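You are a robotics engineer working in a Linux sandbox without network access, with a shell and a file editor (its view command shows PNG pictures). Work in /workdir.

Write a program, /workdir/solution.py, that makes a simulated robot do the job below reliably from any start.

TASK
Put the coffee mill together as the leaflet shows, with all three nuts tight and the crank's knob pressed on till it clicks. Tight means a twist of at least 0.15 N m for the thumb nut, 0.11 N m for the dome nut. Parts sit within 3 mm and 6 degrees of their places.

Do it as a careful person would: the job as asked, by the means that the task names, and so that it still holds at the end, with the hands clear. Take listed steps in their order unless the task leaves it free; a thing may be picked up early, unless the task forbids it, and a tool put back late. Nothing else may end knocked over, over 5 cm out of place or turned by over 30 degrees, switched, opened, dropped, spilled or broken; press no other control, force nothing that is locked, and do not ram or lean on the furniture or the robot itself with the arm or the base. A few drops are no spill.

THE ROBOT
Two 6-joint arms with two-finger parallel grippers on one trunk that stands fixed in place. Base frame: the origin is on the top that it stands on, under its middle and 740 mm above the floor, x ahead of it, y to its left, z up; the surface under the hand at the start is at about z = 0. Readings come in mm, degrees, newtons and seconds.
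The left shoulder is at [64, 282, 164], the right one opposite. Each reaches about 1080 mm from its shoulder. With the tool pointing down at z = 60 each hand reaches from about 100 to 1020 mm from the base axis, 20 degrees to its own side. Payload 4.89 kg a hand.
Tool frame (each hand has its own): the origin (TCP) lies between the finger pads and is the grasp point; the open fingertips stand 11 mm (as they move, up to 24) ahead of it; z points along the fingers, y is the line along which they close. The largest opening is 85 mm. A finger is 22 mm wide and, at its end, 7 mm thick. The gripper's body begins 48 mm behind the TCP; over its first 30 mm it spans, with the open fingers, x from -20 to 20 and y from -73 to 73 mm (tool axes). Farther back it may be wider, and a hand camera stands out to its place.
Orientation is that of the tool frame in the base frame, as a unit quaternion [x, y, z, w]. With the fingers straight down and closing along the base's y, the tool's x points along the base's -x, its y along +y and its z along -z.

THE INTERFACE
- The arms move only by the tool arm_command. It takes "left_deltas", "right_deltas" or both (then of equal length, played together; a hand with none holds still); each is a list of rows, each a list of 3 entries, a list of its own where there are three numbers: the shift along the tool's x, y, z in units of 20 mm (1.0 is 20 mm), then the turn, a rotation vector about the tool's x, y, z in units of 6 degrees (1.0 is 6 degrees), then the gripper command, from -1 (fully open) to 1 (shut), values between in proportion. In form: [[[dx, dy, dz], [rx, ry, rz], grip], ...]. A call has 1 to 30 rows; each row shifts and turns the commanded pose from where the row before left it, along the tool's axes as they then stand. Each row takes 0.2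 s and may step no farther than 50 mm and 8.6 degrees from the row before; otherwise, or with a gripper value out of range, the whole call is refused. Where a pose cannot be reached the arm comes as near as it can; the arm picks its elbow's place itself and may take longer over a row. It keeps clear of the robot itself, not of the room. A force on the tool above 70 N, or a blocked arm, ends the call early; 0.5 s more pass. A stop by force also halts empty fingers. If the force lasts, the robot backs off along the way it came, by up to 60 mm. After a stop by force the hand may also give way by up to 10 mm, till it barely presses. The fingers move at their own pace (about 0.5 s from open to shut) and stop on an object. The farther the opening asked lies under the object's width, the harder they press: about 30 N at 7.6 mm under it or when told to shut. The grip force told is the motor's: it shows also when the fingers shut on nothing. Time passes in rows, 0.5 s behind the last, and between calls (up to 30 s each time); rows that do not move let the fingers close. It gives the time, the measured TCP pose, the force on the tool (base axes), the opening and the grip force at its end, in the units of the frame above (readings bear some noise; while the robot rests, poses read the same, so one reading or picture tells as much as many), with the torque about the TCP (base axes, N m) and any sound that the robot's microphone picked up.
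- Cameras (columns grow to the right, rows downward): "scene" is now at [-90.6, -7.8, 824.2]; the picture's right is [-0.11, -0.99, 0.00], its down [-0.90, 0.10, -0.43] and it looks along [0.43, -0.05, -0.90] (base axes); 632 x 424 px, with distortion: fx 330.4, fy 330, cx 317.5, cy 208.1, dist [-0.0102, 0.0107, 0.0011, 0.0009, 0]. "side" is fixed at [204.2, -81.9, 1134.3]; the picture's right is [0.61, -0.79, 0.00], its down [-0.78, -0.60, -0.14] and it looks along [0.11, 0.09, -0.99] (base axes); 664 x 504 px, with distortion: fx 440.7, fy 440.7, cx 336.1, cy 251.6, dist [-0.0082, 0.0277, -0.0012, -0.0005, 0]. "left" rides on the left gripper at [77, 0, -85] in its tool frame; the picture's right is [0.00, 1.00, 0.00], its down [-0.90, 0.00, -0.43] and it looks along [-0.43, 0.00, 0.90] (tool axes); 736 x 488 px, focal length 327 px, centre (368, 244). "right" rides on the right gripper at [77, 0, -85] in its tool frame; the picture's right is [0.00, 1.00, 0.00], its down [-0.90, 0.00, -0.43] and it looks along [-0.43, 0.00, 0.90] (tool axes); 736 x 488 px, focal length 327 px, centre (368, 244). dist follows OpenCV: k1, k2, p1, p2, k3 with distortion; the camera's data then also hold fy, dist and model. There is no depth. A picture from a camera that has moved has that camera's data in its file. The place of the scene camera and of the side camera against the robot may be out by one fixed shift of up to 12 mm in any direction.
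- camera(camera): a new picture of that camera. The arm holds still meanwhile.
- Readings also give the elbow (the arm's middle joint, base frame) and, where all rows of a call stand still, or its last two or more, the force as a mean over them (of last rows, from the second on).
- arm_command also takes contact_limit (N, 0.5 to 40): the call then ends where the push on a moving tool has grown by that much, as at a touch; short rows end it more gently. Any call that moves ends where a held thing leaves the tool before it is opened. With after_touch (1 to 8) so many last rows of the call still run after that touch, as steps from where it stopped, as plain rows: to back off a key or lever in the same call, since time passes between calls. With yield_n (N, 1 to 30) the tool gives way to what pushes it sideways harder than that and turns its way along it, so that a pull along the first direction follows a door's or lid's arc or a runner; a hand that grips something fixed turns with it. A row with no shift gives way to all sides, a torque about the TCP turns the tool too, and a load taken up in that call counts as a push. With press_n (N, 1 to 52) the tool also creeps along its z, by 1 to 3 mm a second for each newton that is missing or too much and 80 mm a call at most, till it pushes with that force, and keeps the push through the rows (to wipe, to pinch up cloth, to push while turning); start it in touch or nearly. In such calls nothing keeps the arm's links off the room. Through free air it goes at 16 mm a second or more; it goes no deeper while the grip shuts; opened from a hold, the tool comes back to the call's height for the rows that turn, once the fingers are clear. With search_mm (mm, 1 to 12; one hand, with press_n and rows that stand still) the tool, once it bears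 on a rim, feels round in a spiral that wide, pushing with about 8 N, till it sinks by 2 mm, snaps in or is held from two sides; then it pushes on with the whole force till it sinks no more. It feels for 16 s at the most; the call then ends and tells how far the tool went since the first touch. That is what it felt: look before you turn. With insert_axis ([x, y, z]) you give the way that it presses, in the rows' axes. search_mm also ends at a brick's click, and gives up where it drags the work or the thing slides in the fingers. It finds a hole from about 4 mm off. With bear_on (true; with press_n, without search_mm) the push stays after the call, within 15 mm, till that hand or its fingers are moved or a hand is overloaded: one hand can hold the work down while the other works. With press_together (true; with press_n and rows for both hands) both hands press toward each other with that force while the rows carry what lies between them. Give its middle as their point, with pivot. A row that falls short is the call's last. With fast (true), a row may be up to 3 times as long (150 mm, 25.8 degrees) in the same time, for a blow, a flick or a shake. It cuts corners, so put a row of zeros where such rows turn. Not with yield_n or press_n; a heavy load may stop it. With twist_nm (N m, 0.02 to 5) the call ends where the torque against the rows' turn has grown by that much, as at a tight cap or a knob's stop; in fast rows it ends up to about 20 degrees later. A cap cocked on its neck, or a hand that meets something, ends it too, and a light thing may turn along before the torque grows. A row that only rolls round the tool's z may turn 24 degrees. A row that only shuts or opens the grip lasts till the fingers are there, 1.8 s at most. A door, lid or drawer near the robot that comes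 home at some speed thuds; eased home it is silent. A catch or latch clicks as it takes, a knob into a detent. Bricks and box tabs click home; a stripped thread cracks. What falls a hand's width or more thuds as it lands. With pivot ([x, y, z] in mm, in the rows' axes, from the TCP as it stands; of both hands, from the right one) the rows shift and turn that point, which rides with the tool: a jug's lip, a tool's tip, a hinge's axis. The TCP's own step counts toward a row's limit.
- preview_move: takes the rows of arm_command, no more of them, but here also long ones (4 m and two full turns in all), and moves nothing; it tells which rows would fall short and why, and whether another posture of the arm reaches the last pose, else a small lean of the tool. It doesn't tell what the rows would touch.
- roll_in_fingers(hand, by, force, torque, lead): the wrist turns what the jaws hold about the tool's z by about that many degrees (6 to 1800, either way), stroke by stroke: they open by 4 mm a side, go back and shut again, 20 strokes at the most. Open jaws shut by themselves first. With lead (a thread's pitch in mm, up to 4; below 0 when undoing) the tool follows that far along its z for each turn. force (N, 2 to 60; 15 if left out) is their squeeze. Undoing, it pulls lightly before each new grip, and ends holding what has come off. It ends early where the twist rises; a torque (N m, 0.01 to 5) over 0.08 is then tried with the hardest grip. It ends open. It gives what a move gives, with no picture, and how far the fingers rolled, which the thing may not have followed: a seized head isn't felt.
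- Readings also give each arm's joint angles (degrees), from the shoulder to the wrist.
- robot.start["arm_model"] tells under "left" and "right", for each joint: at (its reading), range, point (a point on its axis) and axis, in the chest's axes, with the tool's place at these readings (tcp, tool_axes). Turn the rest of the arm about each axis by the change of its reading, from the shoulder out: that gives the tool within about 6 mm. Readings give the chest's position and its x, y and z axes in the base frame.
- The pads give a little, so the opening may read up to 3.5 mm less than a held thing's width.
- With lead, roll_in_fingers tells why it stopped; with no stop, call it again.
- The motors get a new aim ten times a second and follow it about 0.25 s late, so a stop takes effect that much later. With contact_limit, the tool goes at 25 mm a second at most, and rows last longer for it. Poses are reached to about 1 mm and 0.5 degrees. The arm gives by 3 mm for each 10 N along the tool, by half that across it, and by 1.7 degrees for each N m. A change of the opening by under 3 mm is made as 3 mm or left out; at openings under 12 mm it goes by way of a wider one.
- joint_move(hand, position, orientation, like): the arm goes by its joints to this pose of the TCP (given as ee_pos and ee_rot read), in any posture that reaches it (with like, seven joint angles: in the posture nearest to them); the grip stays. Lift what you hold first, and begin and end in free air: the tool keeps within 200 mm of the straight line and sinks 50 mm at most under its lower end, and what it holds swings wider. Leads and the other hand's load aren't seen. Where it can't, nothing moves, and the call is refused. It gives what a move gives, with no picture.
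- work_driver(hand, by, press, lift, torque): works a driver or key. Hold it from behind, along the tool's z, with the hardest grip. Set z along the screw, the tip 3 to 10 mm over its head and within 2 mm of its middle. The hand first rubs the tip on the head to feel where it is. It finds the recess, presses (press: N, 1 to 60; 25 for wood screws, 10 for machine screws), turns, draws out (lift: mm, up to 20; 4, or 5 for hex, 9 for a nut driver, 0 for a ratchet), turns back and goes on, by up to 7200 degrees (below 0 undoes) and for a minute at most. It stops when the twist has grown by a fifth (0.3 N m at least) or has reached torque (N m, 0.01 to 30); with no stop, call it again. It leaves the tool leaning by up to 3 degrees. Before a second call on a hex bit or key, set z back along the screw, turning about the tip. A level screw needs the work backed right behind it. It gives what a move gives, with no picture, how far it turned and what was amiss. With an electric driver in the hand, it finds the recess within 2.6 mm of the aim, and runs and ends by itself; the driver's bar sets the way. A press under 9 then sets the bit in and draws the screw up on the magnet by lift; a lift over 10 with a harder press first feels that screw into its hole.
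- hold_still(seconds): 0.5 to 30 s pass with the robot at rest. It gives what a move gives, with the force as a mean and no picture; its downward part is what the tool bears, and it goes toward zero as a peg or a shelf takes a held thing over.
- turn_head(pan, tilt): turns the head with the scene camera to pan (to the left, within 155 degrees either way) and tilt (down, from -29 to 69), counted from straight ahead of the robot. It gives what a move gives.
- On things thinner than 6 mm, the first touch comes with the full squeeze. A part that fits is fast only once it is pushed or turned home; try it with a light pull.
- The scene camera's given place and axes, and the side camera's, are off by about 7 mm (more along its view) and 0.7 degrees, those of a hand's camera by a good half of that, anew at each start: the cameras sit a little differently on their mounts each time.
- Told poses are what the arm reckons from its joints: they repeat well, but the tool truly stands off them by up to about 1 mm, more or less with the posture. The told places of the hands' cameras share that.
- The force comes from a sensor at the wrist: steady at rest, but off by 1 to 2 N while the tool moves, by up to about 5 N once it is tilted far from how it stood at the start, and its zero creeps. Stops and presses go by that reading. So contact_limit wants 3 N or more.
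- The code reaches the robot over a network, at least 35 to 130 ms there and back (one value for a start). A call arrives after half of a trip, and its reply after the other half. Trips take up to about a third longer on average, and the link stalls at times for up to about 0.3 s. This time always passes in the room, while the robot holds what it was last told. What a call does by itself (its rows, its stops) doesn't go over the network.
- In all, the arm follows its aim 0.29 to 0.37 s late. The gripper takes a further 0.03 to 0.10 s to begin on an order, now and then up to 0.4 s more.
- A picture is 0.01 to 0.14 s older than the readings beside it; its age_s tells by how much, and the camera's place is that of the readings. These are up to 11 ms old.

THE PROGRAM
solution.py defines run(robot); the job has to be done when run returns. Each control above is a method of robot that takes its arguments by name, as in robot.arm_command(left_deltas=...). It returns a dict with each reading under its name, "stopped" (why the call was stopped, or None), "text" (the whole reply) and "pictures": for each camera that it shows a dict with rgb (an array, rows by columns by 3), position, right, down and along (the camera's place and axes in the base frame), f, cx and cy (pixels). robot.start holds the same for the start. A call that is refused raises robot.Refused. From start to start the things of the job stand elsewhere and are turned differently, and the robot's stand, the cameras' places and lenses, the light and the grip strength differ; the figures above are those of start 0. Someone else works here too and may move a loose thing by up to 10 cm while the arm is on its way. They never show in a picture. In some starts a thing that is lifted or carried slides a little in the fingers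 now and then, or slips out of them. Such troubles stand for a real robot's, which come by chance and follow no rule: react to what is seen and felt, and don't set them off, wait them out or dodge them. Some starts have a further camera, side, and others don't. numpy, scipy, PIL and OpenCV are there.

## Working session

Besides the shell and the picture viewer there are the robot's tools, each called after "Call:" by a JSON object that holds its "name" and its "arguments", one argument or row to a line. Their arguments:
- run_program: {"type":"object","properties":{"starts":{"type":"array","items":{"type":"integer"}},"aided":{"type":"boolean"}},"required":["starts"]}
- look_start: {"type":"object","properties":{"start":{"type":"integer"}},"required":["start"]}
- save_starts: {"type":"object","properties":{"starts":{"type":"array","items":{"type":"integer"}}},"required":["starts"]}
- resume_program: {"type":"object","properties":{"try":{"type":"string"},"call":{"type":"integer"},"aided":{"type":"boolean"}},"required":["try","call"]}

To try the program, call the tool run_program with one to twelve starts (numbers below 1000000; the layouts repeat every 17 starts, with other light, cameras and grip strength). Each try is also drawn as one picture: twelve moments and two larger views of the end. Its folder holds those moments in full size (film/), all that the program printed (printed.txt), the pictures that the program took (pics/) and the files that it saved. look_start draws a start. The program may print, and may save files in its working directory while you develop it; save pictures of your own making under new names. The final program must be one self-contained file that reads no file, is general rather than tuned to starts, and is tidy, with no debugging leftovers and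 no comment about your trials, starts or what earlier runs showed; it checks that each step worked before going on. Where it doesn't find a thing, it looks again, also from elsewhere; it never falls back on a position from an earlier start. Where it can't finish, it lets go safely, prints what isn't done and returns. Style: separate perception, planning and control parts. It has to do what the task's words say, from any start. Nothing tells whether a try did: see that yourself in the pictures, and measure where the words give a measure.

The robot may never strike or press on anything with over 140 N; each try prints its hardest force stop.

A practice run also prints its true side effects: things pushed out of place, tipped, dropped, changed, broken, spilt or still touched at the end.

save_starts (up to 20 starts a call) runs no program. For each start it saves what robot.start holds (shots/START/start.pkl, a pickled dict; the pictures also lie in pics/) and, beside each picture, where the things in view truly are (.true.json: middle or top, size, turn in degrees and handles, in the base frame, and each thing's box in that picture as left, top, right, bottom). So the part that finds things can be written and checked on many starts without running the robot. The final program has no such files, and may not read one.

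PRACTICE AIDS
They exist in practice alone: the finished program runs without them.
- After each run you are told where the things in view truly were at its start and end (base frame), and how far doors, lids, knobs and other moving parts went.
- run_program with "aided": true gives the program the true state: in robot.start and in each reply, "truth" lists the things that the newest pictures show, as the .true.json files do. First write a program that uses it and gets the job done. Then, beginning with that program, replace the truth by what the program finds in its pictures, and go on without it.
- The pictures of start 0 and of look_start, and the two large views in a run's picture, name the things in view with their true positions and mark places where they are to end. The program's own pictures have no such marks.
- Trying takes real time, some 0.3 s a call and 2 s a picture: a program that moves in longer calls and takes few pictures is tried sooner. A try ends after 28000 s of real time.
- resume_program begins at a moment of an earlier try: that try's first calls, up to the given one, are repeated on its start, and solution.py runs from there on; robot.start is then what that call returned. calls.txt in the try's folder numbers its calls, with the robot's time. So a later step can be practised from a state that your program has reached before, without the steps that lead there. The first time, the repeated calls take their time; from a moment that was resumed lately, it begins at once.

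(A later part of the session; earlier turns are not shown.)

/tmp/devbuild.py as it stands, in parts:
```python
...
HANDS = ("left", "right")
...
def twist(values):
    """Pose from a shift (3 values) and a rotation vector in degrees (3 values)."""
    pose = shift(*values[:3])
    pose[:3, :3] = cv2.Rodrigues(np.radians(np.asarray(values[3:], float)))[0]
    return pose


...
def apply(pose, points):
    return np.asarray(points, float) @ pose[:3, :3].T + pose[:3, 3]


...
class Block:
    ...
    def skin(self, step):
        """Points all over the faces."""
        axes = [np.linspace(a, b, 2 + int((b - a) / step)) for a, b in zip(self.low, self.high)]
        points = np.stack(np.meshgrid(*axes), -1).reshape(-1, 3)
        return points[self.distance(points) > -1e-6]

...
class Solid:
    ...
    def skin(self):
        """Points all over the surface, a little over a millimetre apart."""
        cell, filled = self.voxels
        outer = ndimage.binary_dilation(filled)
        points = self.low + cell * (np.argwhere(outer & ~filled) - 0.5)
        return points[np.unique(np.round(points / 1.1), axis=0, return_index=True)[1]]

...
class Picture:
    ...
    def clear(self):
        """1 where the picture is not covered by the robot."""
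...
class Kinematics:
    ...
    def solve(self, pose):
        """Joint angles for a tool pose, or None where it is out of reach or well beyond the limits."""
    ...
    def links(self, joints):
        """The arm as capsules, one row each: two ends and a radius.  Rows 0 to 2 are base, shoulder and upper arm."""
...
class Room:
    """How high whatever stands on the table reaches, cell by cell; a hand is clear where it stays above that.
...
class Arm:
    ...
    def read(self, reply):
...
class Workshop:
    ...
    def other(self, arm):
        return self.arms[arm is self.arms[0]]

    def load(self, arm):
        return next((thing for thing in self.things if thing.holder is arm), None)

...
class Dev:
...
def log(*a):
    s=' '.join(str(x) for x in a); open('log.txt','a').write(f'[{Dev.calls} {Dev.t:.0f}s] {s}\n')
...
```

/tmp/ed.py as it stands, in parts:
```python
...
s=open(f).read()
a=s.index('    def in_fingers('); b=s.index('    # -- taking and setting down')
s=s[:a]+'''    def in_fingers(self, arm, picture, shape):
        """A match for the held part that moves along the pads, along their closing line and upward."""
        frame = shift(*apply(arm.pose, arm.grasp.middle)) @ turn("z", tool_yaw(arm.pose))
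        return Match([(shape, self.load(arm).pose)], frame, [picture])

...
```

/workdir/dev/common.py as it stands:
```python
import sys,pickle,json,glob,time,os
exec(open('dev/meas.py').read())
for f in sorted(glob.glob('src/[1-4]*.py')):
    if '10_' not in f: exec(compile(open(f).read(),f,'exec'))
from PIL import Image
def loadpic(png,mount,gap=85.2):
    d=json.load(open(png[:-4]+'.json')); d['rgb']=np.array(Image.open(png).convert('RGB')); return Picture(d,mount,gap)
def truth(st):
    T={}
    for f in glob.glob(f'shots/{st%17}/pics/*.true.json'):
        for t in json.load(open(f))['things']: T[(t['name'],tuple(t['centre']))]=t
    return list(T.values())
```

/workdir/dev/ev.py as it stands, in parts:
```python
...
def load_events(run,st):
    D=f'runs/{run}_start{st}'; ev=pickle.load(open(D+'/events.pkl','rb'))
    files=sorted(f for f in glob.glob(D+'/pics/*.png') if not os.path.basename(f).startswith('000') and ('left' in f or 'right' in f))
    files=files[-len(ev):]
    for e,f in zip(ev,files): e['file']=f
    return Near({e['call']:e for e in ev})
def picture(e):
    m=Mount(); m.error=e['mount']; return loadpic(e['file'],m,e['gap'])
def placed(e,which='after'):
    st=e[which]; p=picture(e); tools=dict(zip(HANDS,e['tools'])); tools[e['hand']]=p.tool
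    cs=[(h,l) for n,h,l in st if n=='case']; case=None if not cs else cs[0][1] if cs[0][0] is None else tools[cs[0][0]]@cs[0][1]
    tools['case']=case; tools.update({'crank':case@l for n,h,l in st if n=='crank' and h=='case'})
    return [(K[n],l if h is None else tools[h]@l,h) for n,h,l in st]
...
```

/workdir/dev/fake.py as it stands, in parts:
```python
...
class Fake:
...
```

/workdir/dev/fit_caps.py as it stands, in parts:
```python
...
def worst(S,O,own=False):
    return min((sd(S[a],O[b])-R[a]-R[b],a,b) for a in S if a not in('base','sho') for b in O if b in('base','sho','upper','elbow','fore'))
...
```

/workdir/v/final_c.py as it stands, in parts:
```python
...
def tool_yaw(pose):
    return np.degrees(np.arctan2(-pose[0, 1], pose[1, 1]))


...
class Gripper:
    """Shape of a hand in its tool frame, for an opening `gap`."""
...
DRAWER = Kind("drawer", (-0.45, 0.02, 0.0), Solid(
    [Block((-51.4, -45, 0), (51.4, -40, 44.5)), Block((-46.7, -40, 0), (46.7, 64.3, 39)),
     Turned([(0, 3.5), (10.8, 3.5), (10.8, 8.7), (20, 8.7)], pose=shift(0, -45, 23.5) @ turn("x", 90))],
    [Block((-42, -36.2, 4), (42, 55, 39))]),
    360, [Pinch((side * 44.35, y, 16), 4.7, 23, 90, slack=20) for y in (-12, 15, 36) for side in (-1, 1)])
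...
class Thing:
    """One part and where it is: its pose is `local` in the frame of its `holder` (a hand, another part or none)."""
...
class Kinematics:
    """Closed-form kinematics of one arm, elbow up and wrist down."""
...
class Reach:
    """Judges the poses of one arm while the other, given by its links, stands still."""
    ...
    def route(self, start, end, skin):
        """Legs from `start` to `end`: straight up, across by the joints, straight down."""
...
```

View /workdir/runs/029_start97/film.png

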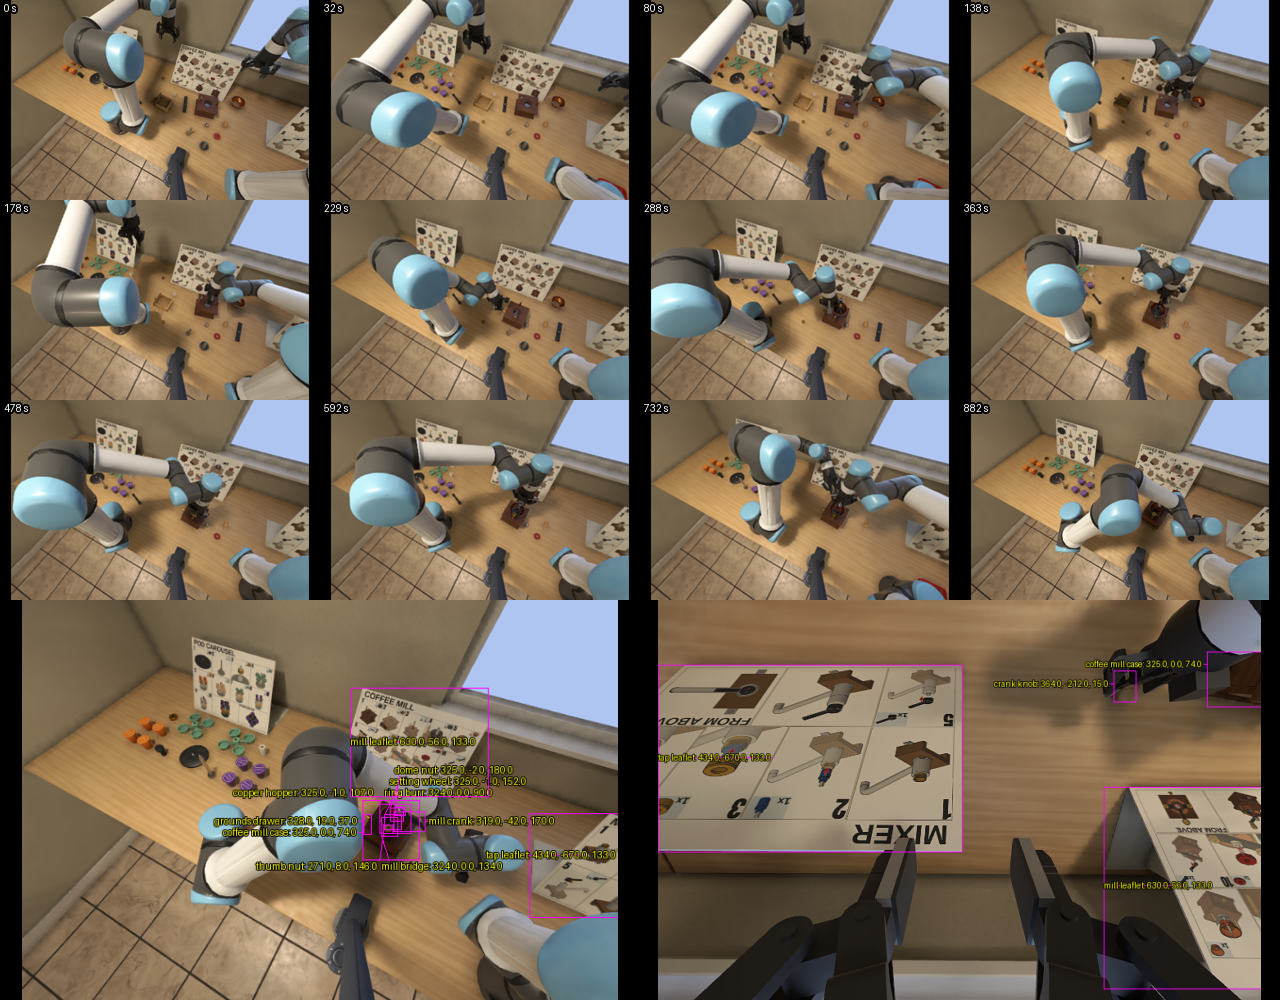

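```bash
cd /workdir; for f in runs/012_start1 runs/018_start112 runs/020_start39 runs/026_start67; do echo "=== $f"; grep -n -B7 -A3 "leant" $f/log.txt | cut -c1-230; done; ls runs | wc -l; ls runs/*/log.txt | wc -l
```

```text
=== runs/012_start1
298-[195 735s]     STANDOFF dome nut 0.1
299-[196 735s] camera right
300-[197 736s] arm_ r 3  pos (334.9 -74.4 252.6) F (-0.2 -0.1 -0.5) M (0.00 -0.04 0.00) gap 38.8 | 
301-[198 736s] camera right
302-[198 736s]     spot case True change (0.10 0.59 0.56 0.00 0.00 0.12) at (334.7 -74.5 0.3) sup 0.55/1.00
303-[198 736s] CHECKPOINT dome
304-[198 736s] TAKE knob right cost 3.9 lean 24 touch 15.0 yaw -60>120 from (312 -336 11) to (330 -225 0) cpu 39
305:[199 743s] arm_ r 18  pos (330.0 -368.2 81.7) F (-1.3 -1.6 -1.1) M (0.20 -0.05 -0.20) gap 49.6 | the right wrist leant on something, up to 20 N / stops so far: 1 / stopped in row 18 (right hand): the arm was blocked (hand on s
306-[199 743s] Traceback (most recent call last):
307-  File "solution.py", line 1600, in run
308-    shop.screw_on(shop.one(DOME_NUT),SEATS[DOME_NUT],0.16); checkpoint(shop,'dome'); shop.fit_knob()
=== runs/018_start112
83-[57 183s] arm_ r 17  pos (133.4 102.3 87.2) F (-1.1 0.9 0.1) M (-0.10 -0.15 0.00) gap 25.2 | 
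84-[58 183s] camera right
85-[58 183s]     spot drawer True change (0.29 -0.81 0.02 -0.00 -0.00 -0.05) at (156.2 143.9 -0.4) sup 0.83/0.79
86-[59 186s] arm_ r 12 {'contact_limit': 8.0} pos (133.6 101.3 35.5) F (-1.3 1.1 -0.2) M (-0.14 -0.17 0.01) gap 25.2 | 
87-[60 187s] arm_ r 1  pos (133.6 101.3 35.6) F (-1.6 0.3 0.6) M (-0.03 -0.15 0.00) gap 4.8 | 
88-[61 187s] camera right
89-[61 187s]     gauge_gripped drawer None change (0.16 0.41 0.06 -0.08 0.00 0.22) at (156.1 144.1 -0.2) sup 0.76/0.61
90:[62 193s] arm_ r 22  pos (340.7 -224.0 58.0) F (-1.1 1.0 0.0) M (-0.19 -0.17 0.02) gap 4.8 | the left upper arm leant on something, up to 7 N
91-[63 193s] camera right
92-[63 193s]     gauge_carried drawer False change (-0.28 -0.27 -0.05 -0.00 -0.16 0.01) at (358.5 -179.1 22.0) sup 0.84/0.60 0.84/0.60
93-[63 193s]     spot case True change (-0.30 0.85 -0.06 0.00 0.00 0.06) at (259.9 -79.6 -0.6) sup 0.73/0.31
=== runs/020_start39
116-[77 249s] arm_ r 16  pos (63.9 140.5 88.8) F (-0.6 0.1 -0.7) M (-0.01 -0.06 -0.02) gap 25.6 | 
117-[78 249s] camera right
118-[78 249s]     spot drawer True change (0.11 -0.01 0.22 0.00 -0.00 -0.06) at (80.3 188.0 -0.3) sup 0.82/0.75
119-[79 253s] arm_ r 12 {'contact_limit': 8.0} pos (64.4 142.5 36.1) F (-1.0 0.2 0.2) M (-0.04 -0.15 -0.02) gap 25.6 | 
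120-[80 254s] arm_ r 1  pos (64.4 142.5 36.1) F (-0.6 0.0 0.4) M (-0.11 -0.10 -0.02) gap 4.7 | 
121-[81 254s] camera right
122-[81 254s]     gauge_gripped drawer None change (-0.55 0.34 -0.20 0.04 0.00 -0.10) at (80.7 188.4 0.1) sup 0.78/0.56
123:[82 261s] arm_ r 30  pos (362.2 27.5 216.0) F (0.4 -0.9 -0.2) M (0.14 0.03 0.00) gap 4.7 | the left upper arm leant on something, up to 18 N
124-[83 265s] arm_ r 14  pos (298.3 125.6 60.8) F (-1.0 1.4 9.0) M (-0.16 -0.05 -0.04) gap 4.7 | 
125-[84 265s] camera right
126-[84 265s]     gauge_carried drawer 13.1 change (-10.61 0.26 11.72 -0.11 -10.81 0.12) at (275.5 85.1 10.1) sup 0.26/0.99 0.33/0.97 0.74/0.96
=== runs/026_start67
128-[86 248s] arm_ l 15  pos (243.9 335.8 88.9) F (1.6 -0.8 -1.0) M (0.13 0.28 -0.05) gap 24.7 | 
129-[87 248s] camera left
130-[87 248s]     spot drawer True change (0.23 -0.37 -0.04 0.00 -0.00 0.03) at (236.8 287.6 -0.2) sup 0.87/0.80
131-[88 251s] arm_ l 12 {'contact_limit': 8.0} pos (242.7 335.6 36.7) F (1.4 -0.8 -0.6) M (0.14 0.24 -0.04) gap 24.7 | 
132-[89 252s] arm_ l 1  pos (242.7 335.7 36.2) F (1.3 -1.1 -0.5) M (0.20 0.20 -0.07) gap 4.9 | 
133-[90 252s] camera left
134-[90 252s]     gauge_gripped drawer None change (0.58 0.04 0.21 -0.03 -0.00 0.08) at (236.5 287.9 -0.0) sup 0.84/0.57
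135:[91 257s] arm_ l 19  pos (423.5 -0.0 57.9) F (0.9 -0.3 -1.5) M (0.12 0.19 0.00) gap 4.9 | the left upper arm leant on something, up to 12 N
136-[92 257s] camera left
137-[92 257s]     gauge_carried drawer 13.2 change (-10.37 0.07 8.12 -0.17 -13.20 -0.12) at (407.9 -42.7 10.5) sup 0.37/0.99 0.51/0.99 0.73/0.97
138-[92 257s]     spot case True change (-1.63 0.36 -0.12 0.00 -0.00 -0.36) at (259.2 -27.3 -1.3) sup 0.51/0.33
158
104
```

```bash
cd /workdir; ls dev; cat dev/monte.py; cat dev/fake.py; grep -n "def beads" -A12 src/*.py; grep -n "def between" -A12 src/*.py; cat src/15_gripper.py; nproc
```

```text
allfake.sh
bridge.py
common.py
cov.py
ctl0.py
detect.py
dome_fit.py
dome_fit2.py
drw.py
drw2.py
end025.py
end026.py
end027.py
end028.py
ev.py
evc.py
evz.py
exp1.py
exp2.py
exp3.py
exp4.py
exp5.py
exp6.py
exp7.py
exp8.py
exp9.py
fake.py
fit_caps.py
fit_caps2.py
g_list.py
g_truth.py
hooks.py
inhand.py
inhand2.py
kin0.py
layouts.py
lg.sh
lie.py
lie2.py
m_case.py
m_f.py
m_parts.py
m_rise.py
m_shaft.py
meas.py
monte.py
moved.py
refind.py
replan.py
slides.py
sub.py
sv.py
test_kin.py
# random moves and drops on the kinematic stand-in: looks for planning dead ends
import sys,io
__name__='m'
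src=open('/workdir/dev/fake.py').read().replace("/workdir/solution.py","/tmp/devbuild.py").replace("Overview.find=find; Workshop.spot=spot;","install(r,rng,find,true);").replace("default_rng(st)","default_rng(SEED)")
exec(src)
P=float(os.environ.get('P',1))
def free_pose(shop,thing,make,rng):
    room=shop.room(shop.group(thing))
    for _ in range(200):
        pose=make(); pts=apply(pose,thing.kind.solid.skin[::7])*[1,1,0]
        if pts[:,0].min()>20 and pts[:,0].max()<min(shop.depth,600) and np.abs(pts[:,1]).max()<520 and room.sinks(pts,3).max()<=0 and np.hypot(pts[:,0]-60,np.abs(pts[:,1])-420).min()>(215 if thing.kind in(CASE,SHAFT) else 90): return pose
def step(rng):
    a=rng.uniform(0,6.283); return rng.uniform(20,100)*np.array([np.cos(a),np.sin(a)])
_travel=Workshop.travel
def install(r,rng,find0,true):
    def find(o,kind,known,rest,fitted=(),misses=()):
        if len(Dev.shop.things)<13: return find0(o,kind,known,rest)
        t=next(t for t in Dev.shop.things if t.kind is kind and t not in known and (t.astray or getattr(t,'truth',None) is not None))
        p=getattr(t,'truth',None); t.truth=None; return t.pose if p is None else p
    def spot(s,t,p,within=0,without=()):
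        if len(s.things)==13 and getattr(t,'truth',None) is None and not any(s.load(a) and s.load(a).kind is CASE for a in s.arms):
            if rng.random()<P*(0.06 if within==12 else 0.006 if t.kind is CASE and within!=14 and not(len(s.group(t))>11 and not any(a.parked for a in s.arms)) else 0):
                t.truth=free_pose(s,t,lambda:shift(*step(rng))@shift(*t.pose[:2,3])@turn('z',rng.uniform(-15,15))@shift(*-t.pose[:2,3])@t.pose,rng)
                if t.truth is not None: log('MOVED',t.kind.name,fmt(t.truth[:3,3],0))
        return getattr(t,'truth',None) is None
    def travel(s,arm,pose,*a,**k):
        t=s.load(arm)
        if t and t.kind is not CASE and rng.random()<P*0.06:
            def make():
                at=arm.aim[:2,3]+rng.random()*(pose-arm.aim)[:2,3]+rng.normal(0,35,2); rest=t.kind.rests[rng.integers(len(t.kind.rests))]
                return flat_pose(*at,rng.uniform(0,360))@rest
            p=free_pose(s,t,make,rng)
            if p is not None:
                w=r.width[arm.hand]; r.width[arm.hand]=0
                try: _travel(s,arm,pose,*a,**k)
                except Lost: t.truth=p; log('DROPPED',t.kind.name,fmt(p[:3,3],0),'up %.2f'%p[2,2]); raise
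                except NoWay: r.width[arm.hand]=w; raise
        return _travel(s,arm,pose,*a,**k)
    Overview.find=find; Workshop.spot=spot; Workshop.travel=travel
_shove=Errand.shove; _nudge=Workshop.nudge
def shove(e):
    log('LANES',e.free_lanes(apply(e.thing.pose, e.kind.solid.skin[::7]) * [1, 1, 0])[:12]); t0=time.time(); p=Dev.plan=_shove(e); log('SHOVE',e.kind.name,p and (fmt(p[1][:3,3],0),fmt(p[2][:3,3],0),round(np.degrees(np.arccos(-p[1][2,2])))),'%.1fs'%(time.time()-t0)); return p
def nudge(s,t):
    _nudge(s,t)
    if Dev.plan: d=(Dev.plan[2]-Dev.plan[1])[:3,3]; t.truth=shift(*(d-12*unit(d)))@t.pose
Errand.shove=shove; Workshop.nudge=nudge
D='/tmp/mc'; os.makedirs(D,exist_ok=True)
for SEED in (map(int,sys.argv[2:]) if sys.argv[1]=='only' else range(int(sys.argv[1]),int(sys.argv[2]),int(sys.argv[3]) if sys.argv[3:] else 1)):
    os.makedirs(f'{D}/{SEED}',exist_ok=True); os.chdir(f'{D}/{SEED}'); open('log.txt','w')
    out=io.StringIO()
    with contextlib.redirect_stdout(out): fake_run(SEED%17)
    txt=out.getvalue(); open('printed.txt','w').write(txt)
    if os.path.exists('events.pkl') and 'put together' in txt: os.remove('events.pkl')
    last=[l for l in txt.split('\n') if 'Stopped' in l]
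    print(SEED,SEED%17,'ok' if not last else last[0].split('Stopped')[1].split(';')[0],'retries',txt.count('Trying'),txt.split()[-1],flush=True)
# kinematic stand-in for the robot: checks planning and control flow offline
import pickle,sys,time,os
exec(compile(open('/workdir/solution.py').read(),'solution.py','exec'))
import glob,json
def truth_of(st):
    T={}
    for f in glob.glob(f'/workdir/shots/{st%17}/pics/*.true.json'):
        for t in json.load(open(f))['things']: T[(t['name'],tuple(t['centre']))]=t
    T=list(T.values())
    if st==10: T.append(dict(name='setting wheel',centre=[270,-330,4],yaw=0,tilt=0))
    if st==7: [t for t in T if t['name']=='burr shaft'][0]['yaw']=2
    if st==15: T.append(dict(name='crank knob',centre=[250,-400,15],yaw=10,tilt=80))
    return T
class Fake:
    Refused=RuntimeError
    def __init__(s,st):
        s.start=pickle.load(open(f'/workdir/shots/{st}/start.pkl','rb')); s.start['truth']=truth_of(st); s.t=0; s.width={}; s.spins=0; s.snap=False; s.gap={h:85.2 for h in HANDS}; s.pose={}; s.kin={h:Kinematics(s.start,h) for h in HANDS}
        for h in HANDS: s.pose[h]=shift(*s.start[h+'_ee_pos']); s.pose[h][:3,:3]=Rotation.from_quat(s.start[h+'_ee_rot']).as_matrix()
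    def reply(s,stopped=None):
        r=dict(time_s=s.t,stopped=stopped,text='heard: snap' if s.snap else '')
        for h in HANDS:
            q=s.kin[h].solve(s.pose[h]); assert q is not None,('no ik',h,s.pose[h])
            r.update({h+'_ee_pos':s.pose[h][:3,3],h+'_ee_rot':Rotation.from_matrix(s.pose[h][:3,:3]).as_quat(),h+'_contact_force':[0,0,-3*s.t],h+'_moment':[0,0,0],h+'_finger_gap':s.gap[h],h+'_joint angles':np.insert(q,2,0)})
        return r
    def arm_command(s,**kw):
        for h in HANDS:
            rows=kw.get(h+'_deltas',[]); assert len(rows)<=30
            for d,r,g in rows:
                assert np.linalg.norm(d)*20<=50 and np.linalg.norm(r)*6<=(24 if abs(r[0])+abs(r[1])+np.linalg.norm(d)<1e-6 else 8.6) and -1<=g<=1,(d,r,g)
                s.pose[h]=s.pose[h]@twist(np.r_[np.array(d)*20,np.array(r)*6]); s.t+=0.2/(1+('left_deltas' in kw and 'right_deltas' in kw)); s.gap[h]=(1-g)*42.5
                assert s.kin[h].solve(s.pose[h]) is not None,('no ik on way',h,s.pose[h])
                if g==1 and s.width.get(h): s.gap[h]=s.width[h]
                if g<1 and (1-g)*42.5>s.width.get(h,0)+15: s.width[h]=0
        s.snap=kw.get('press_n',0)>20; s.t+=0.75; s.spins+='twist_nm' in kw; return s.reply('twist' if 'twist_nm' in kw and s.spins%6==0 else None)
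    def hold_still(s,**kw): return s.reply()
    def roll_in_fingers(s,hand,**kw): s.t+=30; s.gap[hand]+=8; return {**s.reply(),'text':'torque asked'}
    def camera(s,camera):
        C=s.pose[camera]@Gripper.CAMERA; s.t+=0.65
        return dict(pictures={camera:dict(rgb=np.zeros((488,736,3),np.uint8),f=327.2,cx=368,cy=244,position=C[:3,3],right=C[:3,0],down=C[:3,1],along=C[:3,2])})
def fixed_from_truth(truth,things):
    mask=np.zeros(Room.CHART.shape,np.uint8); x,y=np.moveaxis(Room.CHART.places,-1,0)
    for t in truth:
        if t['name'] in NAMES or t['size'][0]>600 or t['size'][1]>600: continue
        P=flat_pose(*t['centre'][:2],t['yaw']); q=apply(inverse(P),np.dstack([Room.CHART.places,np.zeros(Room.CHART.shape)]))
        mask|=(abs(q[...,0])<t['size'][0]/2)&(abs(q[...,1])<t['size'][1]/2)
    mask|=(abs(y)>540)&(x>290)
    return 1.0-mask,np.ones(mask.shape)
def fake_run(st):
    global bare_share,lintel_contrast
    r=Fake(st); Dev.calls=0; Dev.events=[]; open('log.txt','a').write(f'=========== {st}\n'); true=from_truth(r.start['truth']); rng=np.random.default_rng(st)
    def grip(s,arm,thing,grasp,*a): r.next=grasp.width; return _grip(s,arm,thing,grasp,*a)
    def jaws(a,o):
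        if o==0: r.width[a.hand]=r.next
        return _jaws(a,o)
    Arm.jaws=jaws
    def find(o,kind,known,rest,fitted=(),misses=()):
        if len(Dev.shop.things)==13: return next(t.pose for t in Dev.shop.things if t.kind is kind and t not in known)
        return [t.pose for t in true if t.kind is kind][sum(t.kind is kind for t in known)]
    def spot(s,t,p,within=0,without=()): return not(within==12 and rng.random()<float(os.environ.get('LOST',0)))
    def bare_share(p,things,chart):
        share,views=fixed_from_truth(r.start['truth'],things)
        for t in true[:]:
            if not any(k.kind is t.kind for k in things): share[chart.cells(apply(t.pose,t.kind.solid.skin))]=0
        return share,views
    lintel_contrast=lambda p,pose:log('   SIDE',round(yaw_of(pose))) or 0.3*(abs(wrap(yaw_of(pose)-yaw_of(Dev.shop.one(CASE).pose)))<90)
    Overview.find=find; Workshop.spot=spot; Workshop.grip=grip; t0=time.time(); print(st,end=' '); run(r); print('   cpu',round(time.time()-t0))
_grip=Workshop.grip; _jaws=Arm.jaws; FAKE=True
Workshop.gauge_carried=lambda s,*a,**k:0.0; Workshop.gauge_gripped=lambda s,*a,**k:None
def _rate(m): m.support=m.share=m.merit=0.7; return m
Match.scan=lambda m,*a,**k:m; Match.refine=lambda m,*a,**k:m; Match.rate=_rate
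square_angle=lambda pose,*a:float(int(pose[0,3]*77)%90-45)
_st=Assembly.standoff; Assembly.standoff=lambda s,*a:_st(s,*a)+6
calibrate_on_fingers=lambda p:None; calibrate_on_solid=lambda p,s,pose,o:pose
checkpoint=lambda *a:None
_gd=_Assembly.gauge_drawer
def _gauge(s,d,p):
    s.toggle=not getattr(s,'toggle',False)
    if s.toggle: log('   PUSH lean',round(np.degrees(np.arccos(-p.tool[2,2]))),round(wrap(tool_yaw(p.tool)-yaw_of(d.pose)))); return 5.0
    d.local=SEATS[DRAWER].poses[0]; return 0.0
Assembly.gauge_drawer=_gauge
likeliest_lie=lambda kind,place,*a:type("M",(),dict(support=0))
_feel=Arm.feel
Arm.feel=lambda a,*p,**k:_feel(a,*p,**k) and not(a.opening==0 and a.gap==0 and k.get('force')==4.0)
if __name__=='__main__':
    D='/tmp/fk'+os.environ.get('K',''); os.makedirs(D,exist_ok=True); os.chdir(D); open('log.txt','w')
    for st in (map(int,sys.argv[1:]) if sys.argv[1:] else range(17)): fake_run(st)
src/10_solids.py:164:def beads(capsules, count=5):
src/10_solids.py-165-    """Points along capsules (rows of two ends and a radius), and their radii."""
src/10_solids.py-166-    return np.linspace(capsules[:, :3], capsules[:, 3:6], count).reshape(-1, 3), np.tile(capsules[:, 6], count)
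src/10_solids.py-167-
src/10_solids.py-168-
src/10_solids.py-169-class Limbs:
src/10_solids.py-170-    """Capsules that stand between a camera and the table."""
src/10_solids.py-171-
src/10_solids.py-172-    def __init__(self, capsules):
src/10_solids.py-173-        self.centres, self.radii = beads(capsules, 12)
src/10_solids.py-174-
src/10_solids.py-175-    def hides(self, points, eye):
src/10_solids.py-176-        offsets = self.centres - eye
src/00_head.py:98:def between(start, end, step=40.0, swing=8.0):
src/00_head.py-99-    """Poses along the straight way from `start` (left out) to `end`."""
src/00_head.py-100-    travel = end[:3, 3] - start[:3, 3]
src/00_head.py-101-    spin = untwist(inverse(start) @ end)[3:]
src/00_head.py-102-    count = int(max(1, np.ceil(np.linalg.norm(travel) / step), np.ceil(np.linalg.norm(spin) / swing)))
src/00_head.py-103-    return [shift(*(travel * k / count)) @ start @ twist(np.r_[0, 0, 0, spin * k / count])
src/00_head.py-104-            for k in range(1, count + 1)]


class Gripper:
    """Shape of a hand in its tool frame, for an opening `gap`."""
    OPEN = 85.2
    CAMERA = np.array([[0.0, -0.9026, -0.4305, 77.0], [1.0, 0.0, 0.0, 0.0],
                       [0.0, -0.4305, 0.9026, -85.0], [0.0, 0.0, 0.0, 1.0]])

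    @staticmethod
    def tip(gap):
        """How far the fingertips stand ahead of the TCP."""
        return 11.0 + 0.95 * (np.sqrt(57.15 ** 2 - (gap / 2 - 5.0) ** 2) - 43.04)

    @classmethod
    def fingers(cls, gap):
        """Boxes round the two pads, then round their links and the palm."""
        tip, face = cls.tip(gap), gap / 2
        spans = [(11, face, face + 7.5, tip - 37.5, tip), (8, face + 7, face + 12, tip - 20, tip - 6),
                 (8, face + 7, face + 17, tip - 40, tip - 20), (14, face + 3, face + 31, tip - 55, tip - 38),
                 (20, max(face, 10), max(face + 31, 46), tip - 68, tip - 48),
                 (20, 10, max(face + 31, 64), -95, tip - 66)]
        return [Block((-x, min(s * a, s * b), z0), (x, max(s * a, s * b), z1))
                for x, a, b, z0, z1 in spans for s in (-1, 1)] + [Block((-20, -32, -80), (20, 32, -48))]

    @classmethod
    @functools.cache
    def skin(cls, gap):
        """Points all over the hand, with its housing and camera."""
        housing = [Block((-38, -22, -140), (38, 22, -76)), Block((-26, -36, -140), (26, 36, -76)),
                   Block((-56, -18, -124), (-33, 18, -80)), Block((58, -18, -120), (100, 18, -77))]
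        fingers = cls.fingers(gap)
        return np.vstack([b.skin(4) for b in fingers[:4]] + [b.skin(8) for b in fingers[4:]]
                         + [b.skin(12) for b in housing]).astype(np.float32)


class Pads:
    """The crisp edges of the finger pads, from which a hand camera learns how it sits on its mount."""
    LINES = np.array([[(-11, 0.11, -36), (-11, 0.10, -7)], [(-6, -0.22, 0), (6, -0.22, 0)],
                      [(9.84, 0.7, -1.16), (9.84, 5.5, -1.16)], [(11, 6.72, -36), (11, 6.72, -7)],
                      [(11, 1.62, -36), (11, 1.62, -7)], [(11, 1.8, -36.8), (11, 6.0, -36.8)]])

    def __init__(self, gap):
        runs = [np.linspace(a, b, max(4, int(np.linalg.norm(b - a)))) for a, b in self.LINES]
        points = np.vstack(runs) + [0, gap / 2, Gripper.tip(gap)]
        tangents = np.vstack([unit(np.gradient(run, axis=0)) for run in runs])
        self.samples = np.vstack([points, points * [1, -1, 1]]), np.vstack([tangents, tangents * [1, -1, 1]])

    def edges(self, eye):
        return self.samples
2
```

```bash
cd /workdir; cat > dev/audit.py <<'E'
# audit of clearances on the stand-in: load against limbs, wrist against things.  usage as monte.py
import sys
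src0=open('/workdir/dev/monte.py').read()
head,tail=src0.split("D='/tmp/mc'")
exec(head)
def pgap(points,caps):
    off,runs=points[:,None]-caps[:,:3],caps[:,3:6]-caps[:,:3]
    al=np.clip((off*runs).sum(-1)/(runs*runs).sum(-1),0,1); d=np.linalg.norm(off-al[...,None]*runs,axis=-1)-caps[:,6]
    k=np.unravel_index(d.argmin(),d.shape); return d[k],k[1]
_cmd=Fake.arm_command; WORST={}
def cmd(s,**kw):
    shop=Dev.shop
    for h in HANDS:
        pose=s.pose[h]; arm=shop.arms[HANDS.index(h)]; o=shop.other(arm); load=shop.load(arm); worst={}
        rows=kw.get(h+'_deltas',[])
        if not rows: continue
        theirs=o.kinematics.links(o.joints)
        near=[t for t in shop.things if t.holder not in shop.arms and not t.astray and getattr(t,'truth',None) is None]
        pts=np.vstack([apply(t.pose,t.kind.solid.skin[::5]) for t in near]) if near else np.zeros((0,3)); pts=pts[pts[:,2]>60]
        for d,r,g in rows:
            pose=pose@twist(np.r_[np.array(d)*20,np.array(r)*6]); q=s.kin[h].solve(pose)
            if q is None: continue
            L=s.kin[h].links(q)
            def note(key,val,k):
                if val<worst.get(key,(1e9,))[0]: worst[key]=(val,k,pose[:3,3].round())
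            if load:
                p=apply(pose@load.local,load.kind.solid.skin[::7])
                note('load-own',*pgap(p,L[:4])); note('load-other',*pgap(p,theirs[:8])); note('load-mast',*pgap(p,Room.MAST))
            if len(pts):
                W=L[4:7].copy(); W[:,6]=65; note('wrist',*pgap(pts,W)); note('upper',*pgap(pts,L[1:4]))
                note('hand-housing',*pgap(pts,L[7:8]))
            lo=o and shop.load(o)
        for key,(val,k,at) in worst.items():
            if val<10: log('AUDIT',key,h,'%.0f'%val,'link',k,at,load and load.kind.name)
            if val<WORST.get(key,1e9): WORST[key]=val
    return _cmd(s,**kw)
Fake.arm_command=cmd
exec("D='/tmp/mc'"+tail.replace("txt.split()[-1],flush=True)","txt.split()[-1],{k:round(v) for k,v in WORST.items()},flush=True); WORST.clear()"))
E
cat src/[0-9]*.py dev/hooks.py dev/exp7.py > /tmp/devbuild.py
(P=0 timeout 560 python3 dev/audit.py 0 17 2 > /tmp/a0.txt 2>&1 &  P=0 timeout 560 python3 dev/audit.py 1 17 2 > /tmp/a1.txt 2>&1; wait); cat /tmp/a0.txt /tmp/a1.txt | sort -n; for s in $(seq 0 16); do grep AUDIT /tmp/mc/$s/log.txt | sed "s/^/$s /"; done
```

```text
0 0 ok retries 0 59 {'wrist': 14, 'upper': 45, 'hand-housing': 32, 'load-own': 43, 'load-other': 70, 'load-mast': 44}
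1 1 ok retries 0 58 {'wrist': 31, 'upper': 140, 'hand-housing': 62, 'load-own': 102, 'load-other': 83, 'load-mast': 53}
2 2 ok retries 0 43 {'wrist': 45, 'upper': 164, 'hand-housing': 70, 'load-own': 82, 'load-other': 113, 'load-mast': 71}
3 3 ok retries 0 45 {'wrist': 56, 'upper': 174, 'hand-housing': 46, 'load-own': 88, 'load-other': 107, 'load-mast': 6}
4 4 ok retries 0 53 {'wrist': 29, 'upper': 15, 'hand-housing': 41, 'load-own': 89, 'load-other': 75, 'load-mast': 106}
5 5 ok retries 0 46 {'wrist': -12, 'upper': 187, 'hand-housing': 40, 'load-own': 36, 'load-other': 141, 'load-mast': 88}
6 6 ok retries 0 52 {'wrist': 30, 'upper': 120, 'hand-housing': 31, 'load-own': 76, 'load-other': 144, 'load-mast': 55}
7 7 ok retries 0 64 {'wrist': 12, 'upper': 82, 'hand-housing': 32, 'load-own': 29, 'load-other': 119, 'load-mast': 17}
8 8 ok retries 0 59 {'wrist': 12, 'upper': 103, 'hand-housing': 34, 'load-own': 42, 'load-other': 84, 'load-mast': 74}
9 9 ok retries 0 44 {'wrist': 20, 'upper': 169, 'hand-housing': 40, 'load-own': 71, 'load-other': 117, 'load-mast': 109}
10 10 ok retries 0 48 {'wrist': 53, 'upper': 71, 'hand-housing': 36, 'load-own': 68, 'load-other': 64, 'load-mast': 26}
11 11 ok retries 0 52 {'wrist': 29, 'upper': 178, 'hand-housing': 41, 'load-own': 94, 'load-other': 69, 'load-mast': 51}
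12 12 ok retries 0 38 {'wrist': -5, 'upper': 161, 'hand-housing': 36, 'load-own': 133, 'load-other': 80, 'load-mast': 104}
13 13 ok retries 0 49 {'wrist': 30, 'upper': 115, 'hand-housing': 40, 'load-own': 76, 'load-other': 118, 'load-mast': 89}
14 14 ok retries 0 48 {'wrist': 13, 'upper': 135, 'hand-housing': 34, 'load-own': 104, 'load-other': 71, 'load-mast': 30}
15 15 ok retries 0 61 {'wrist': -7, 'upper': 62, 'hand-housing': 50, 'load-own': 62, 'load-other': 51, 'load-mast': 18}
16 16 ok retries 0 38 {'wrist': 45, 'upper': 161, 'hand-housing': 36, 'load-own': 34, 'load-other': 79, 'load-mast': 68}
3 [69 157s] AUDIT load-mast right 6 link 1 [ 87. -37. 190.] burr shaft
5 [262 605s] AUDIT wrist left -12 link 1 [ 354. -174.   23.] knob
5 [263 608s] AUDIT wrist left -12 link 1 [ 354. -174.   23.] None
12 [254 599s] AUDIT wrist left -5 link 1 [ 357. -209.   36.] None
12 [255 602s] AUDIT wrist left -5 link 1 [ 357. -209.   36.] None
15 [276 648s] AUDIT wrist left -7 link 1 [ 329. -224.   23.] knob
15 [277 651s] AUDIT wrist left -7 link 1 [ 329. -224.   23.] None
```

```bash
cd /workdir; cat > dev/brush.py <<'E'
import sys
__name__='m'
exec(open('dev/ev.py').read())
np.set_printoptions(suppress=True,precision=1,linewidth=200)
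def pgap(points,caps):
    off,runs=points[:,None]-caps[:,:3],caps[:,3:6]-caps[:,:3]
    al=np.clip((off*runs).sum(-1)/(runs*runs).sum(-1),0,1); d=np.linalg.norm(off-al[...,None]*runs,axis=-1)-caps[:,6]
    return d.min(0),points[d.min(1).argmin()]
st0=pickle.load(open('shots/0/start.pkl','rb')); kin={h:Kinematics(st0,h) for h in HANDS}
for run,st,c0,c1,hand in (('026',67,90,92,'left'),('020',39,81,84,'right'),('018',112,61,63,'right')):
    E=load_events(run,st); a,b=E[c0],E[c1]; print(run,st,a['call'],b['call'])
    tools=dict(zip(HANDS,a['tools'])); start=picture(a).tool; end=picture(b).tool; oh=HANDS[hand=='left']
    other=kin[oh].links(kin[oh].solve(tools[oh])); print('other tool',tools[oh][:3,3])
    items=placed(a); local=[l for n,h,l in a['after'] if h==hand][0]
    things=[Thing(k,P) for k,P,h in items if h!=hand]
    ck=pickle.load(open(f'runs/{run}_start{st}/ck_parts.pkl','rb')); fixed=cv2.imdecode(ck['fixed'],-1).astype(np.float32)
    room=Room(fixed,things,ck['depth']); reach=Reach(kin[hand],other,room)
    load=apply(local,DRAWER.solid.skin[::len(DRAWER.solid.skin)//300]); skin=np.vstack([Gripper.skin(5)[::2],load])
    legs=reach.route(start,end,skin)
    for pose in [p for leg in legs for p in leg]:
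        L=kin[hand].links(kin[hand].solve(pose)); g,p=pgap(apply(pose,load),L[:4] if hand=='left' else other[:4]); g2,p2=pgap(apply(pose,Gripper.skin(5)),L[:4] if hand=='left' else other[:4])
        if min(g.min(),g2.min())<70: print(pose[:3,3],round(tool_yaw(pose)),'load',g,p,'hand',g2)
    print((L if hand=='left' else other)[:4])
E
python3 dev/brush.py
```

```text
026 67 90 92
other tool [ 418.8 -459.7  380.1]
[243.  335.8  69.8] 16 load [ 83.3  54.3  68.3 477.2] [167.7 305.1  71.9] hand [ 77.2  22.8  36.9 373.9]
[243.  335.8 103.1] 16 load [ 83.3  30.1  44.1 450.1] [167.7 305.1 105.2] hand [ 83.9  33.5  47.6 358.6]
[243.  335.8 136.5] 16 load [ 83.3  12.4  26.8 424.7] [167.8 294.9 133.9] hand [ 97.2  53.2  65.5 344.6]
[278.7 319.1 157.1] 13 load [117.6  53.1  67.2 430. ] [197.9 298.7 154.2] hand [139.1 100.8 111.9 346.6]
[[ 59.9 419.9   0.   59.9 419.9 164.1  65. ]
 [ 59.9 419.9 164.1 -18.1 291.8 164.1  62. ]
 [-11.9 302.  164.1 149.6 203.7 544.7  48. ]
 [143.4 193.4 544.7 221.4 321.5 544.7  62. ]]
020 39 81 84Traceback (most recent call last):
  File "/workdir/dev/brush.py", line 12, in <module>
    tools=dict(zip(HANDS,a['tools'])); start=picture(a).tool; end=picture(b).tool; oh=HANDS[hand=='left']
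                                             ~~~~~~~^^^
  File "<string>", line 13, in picture
KeyError: 'file'
```

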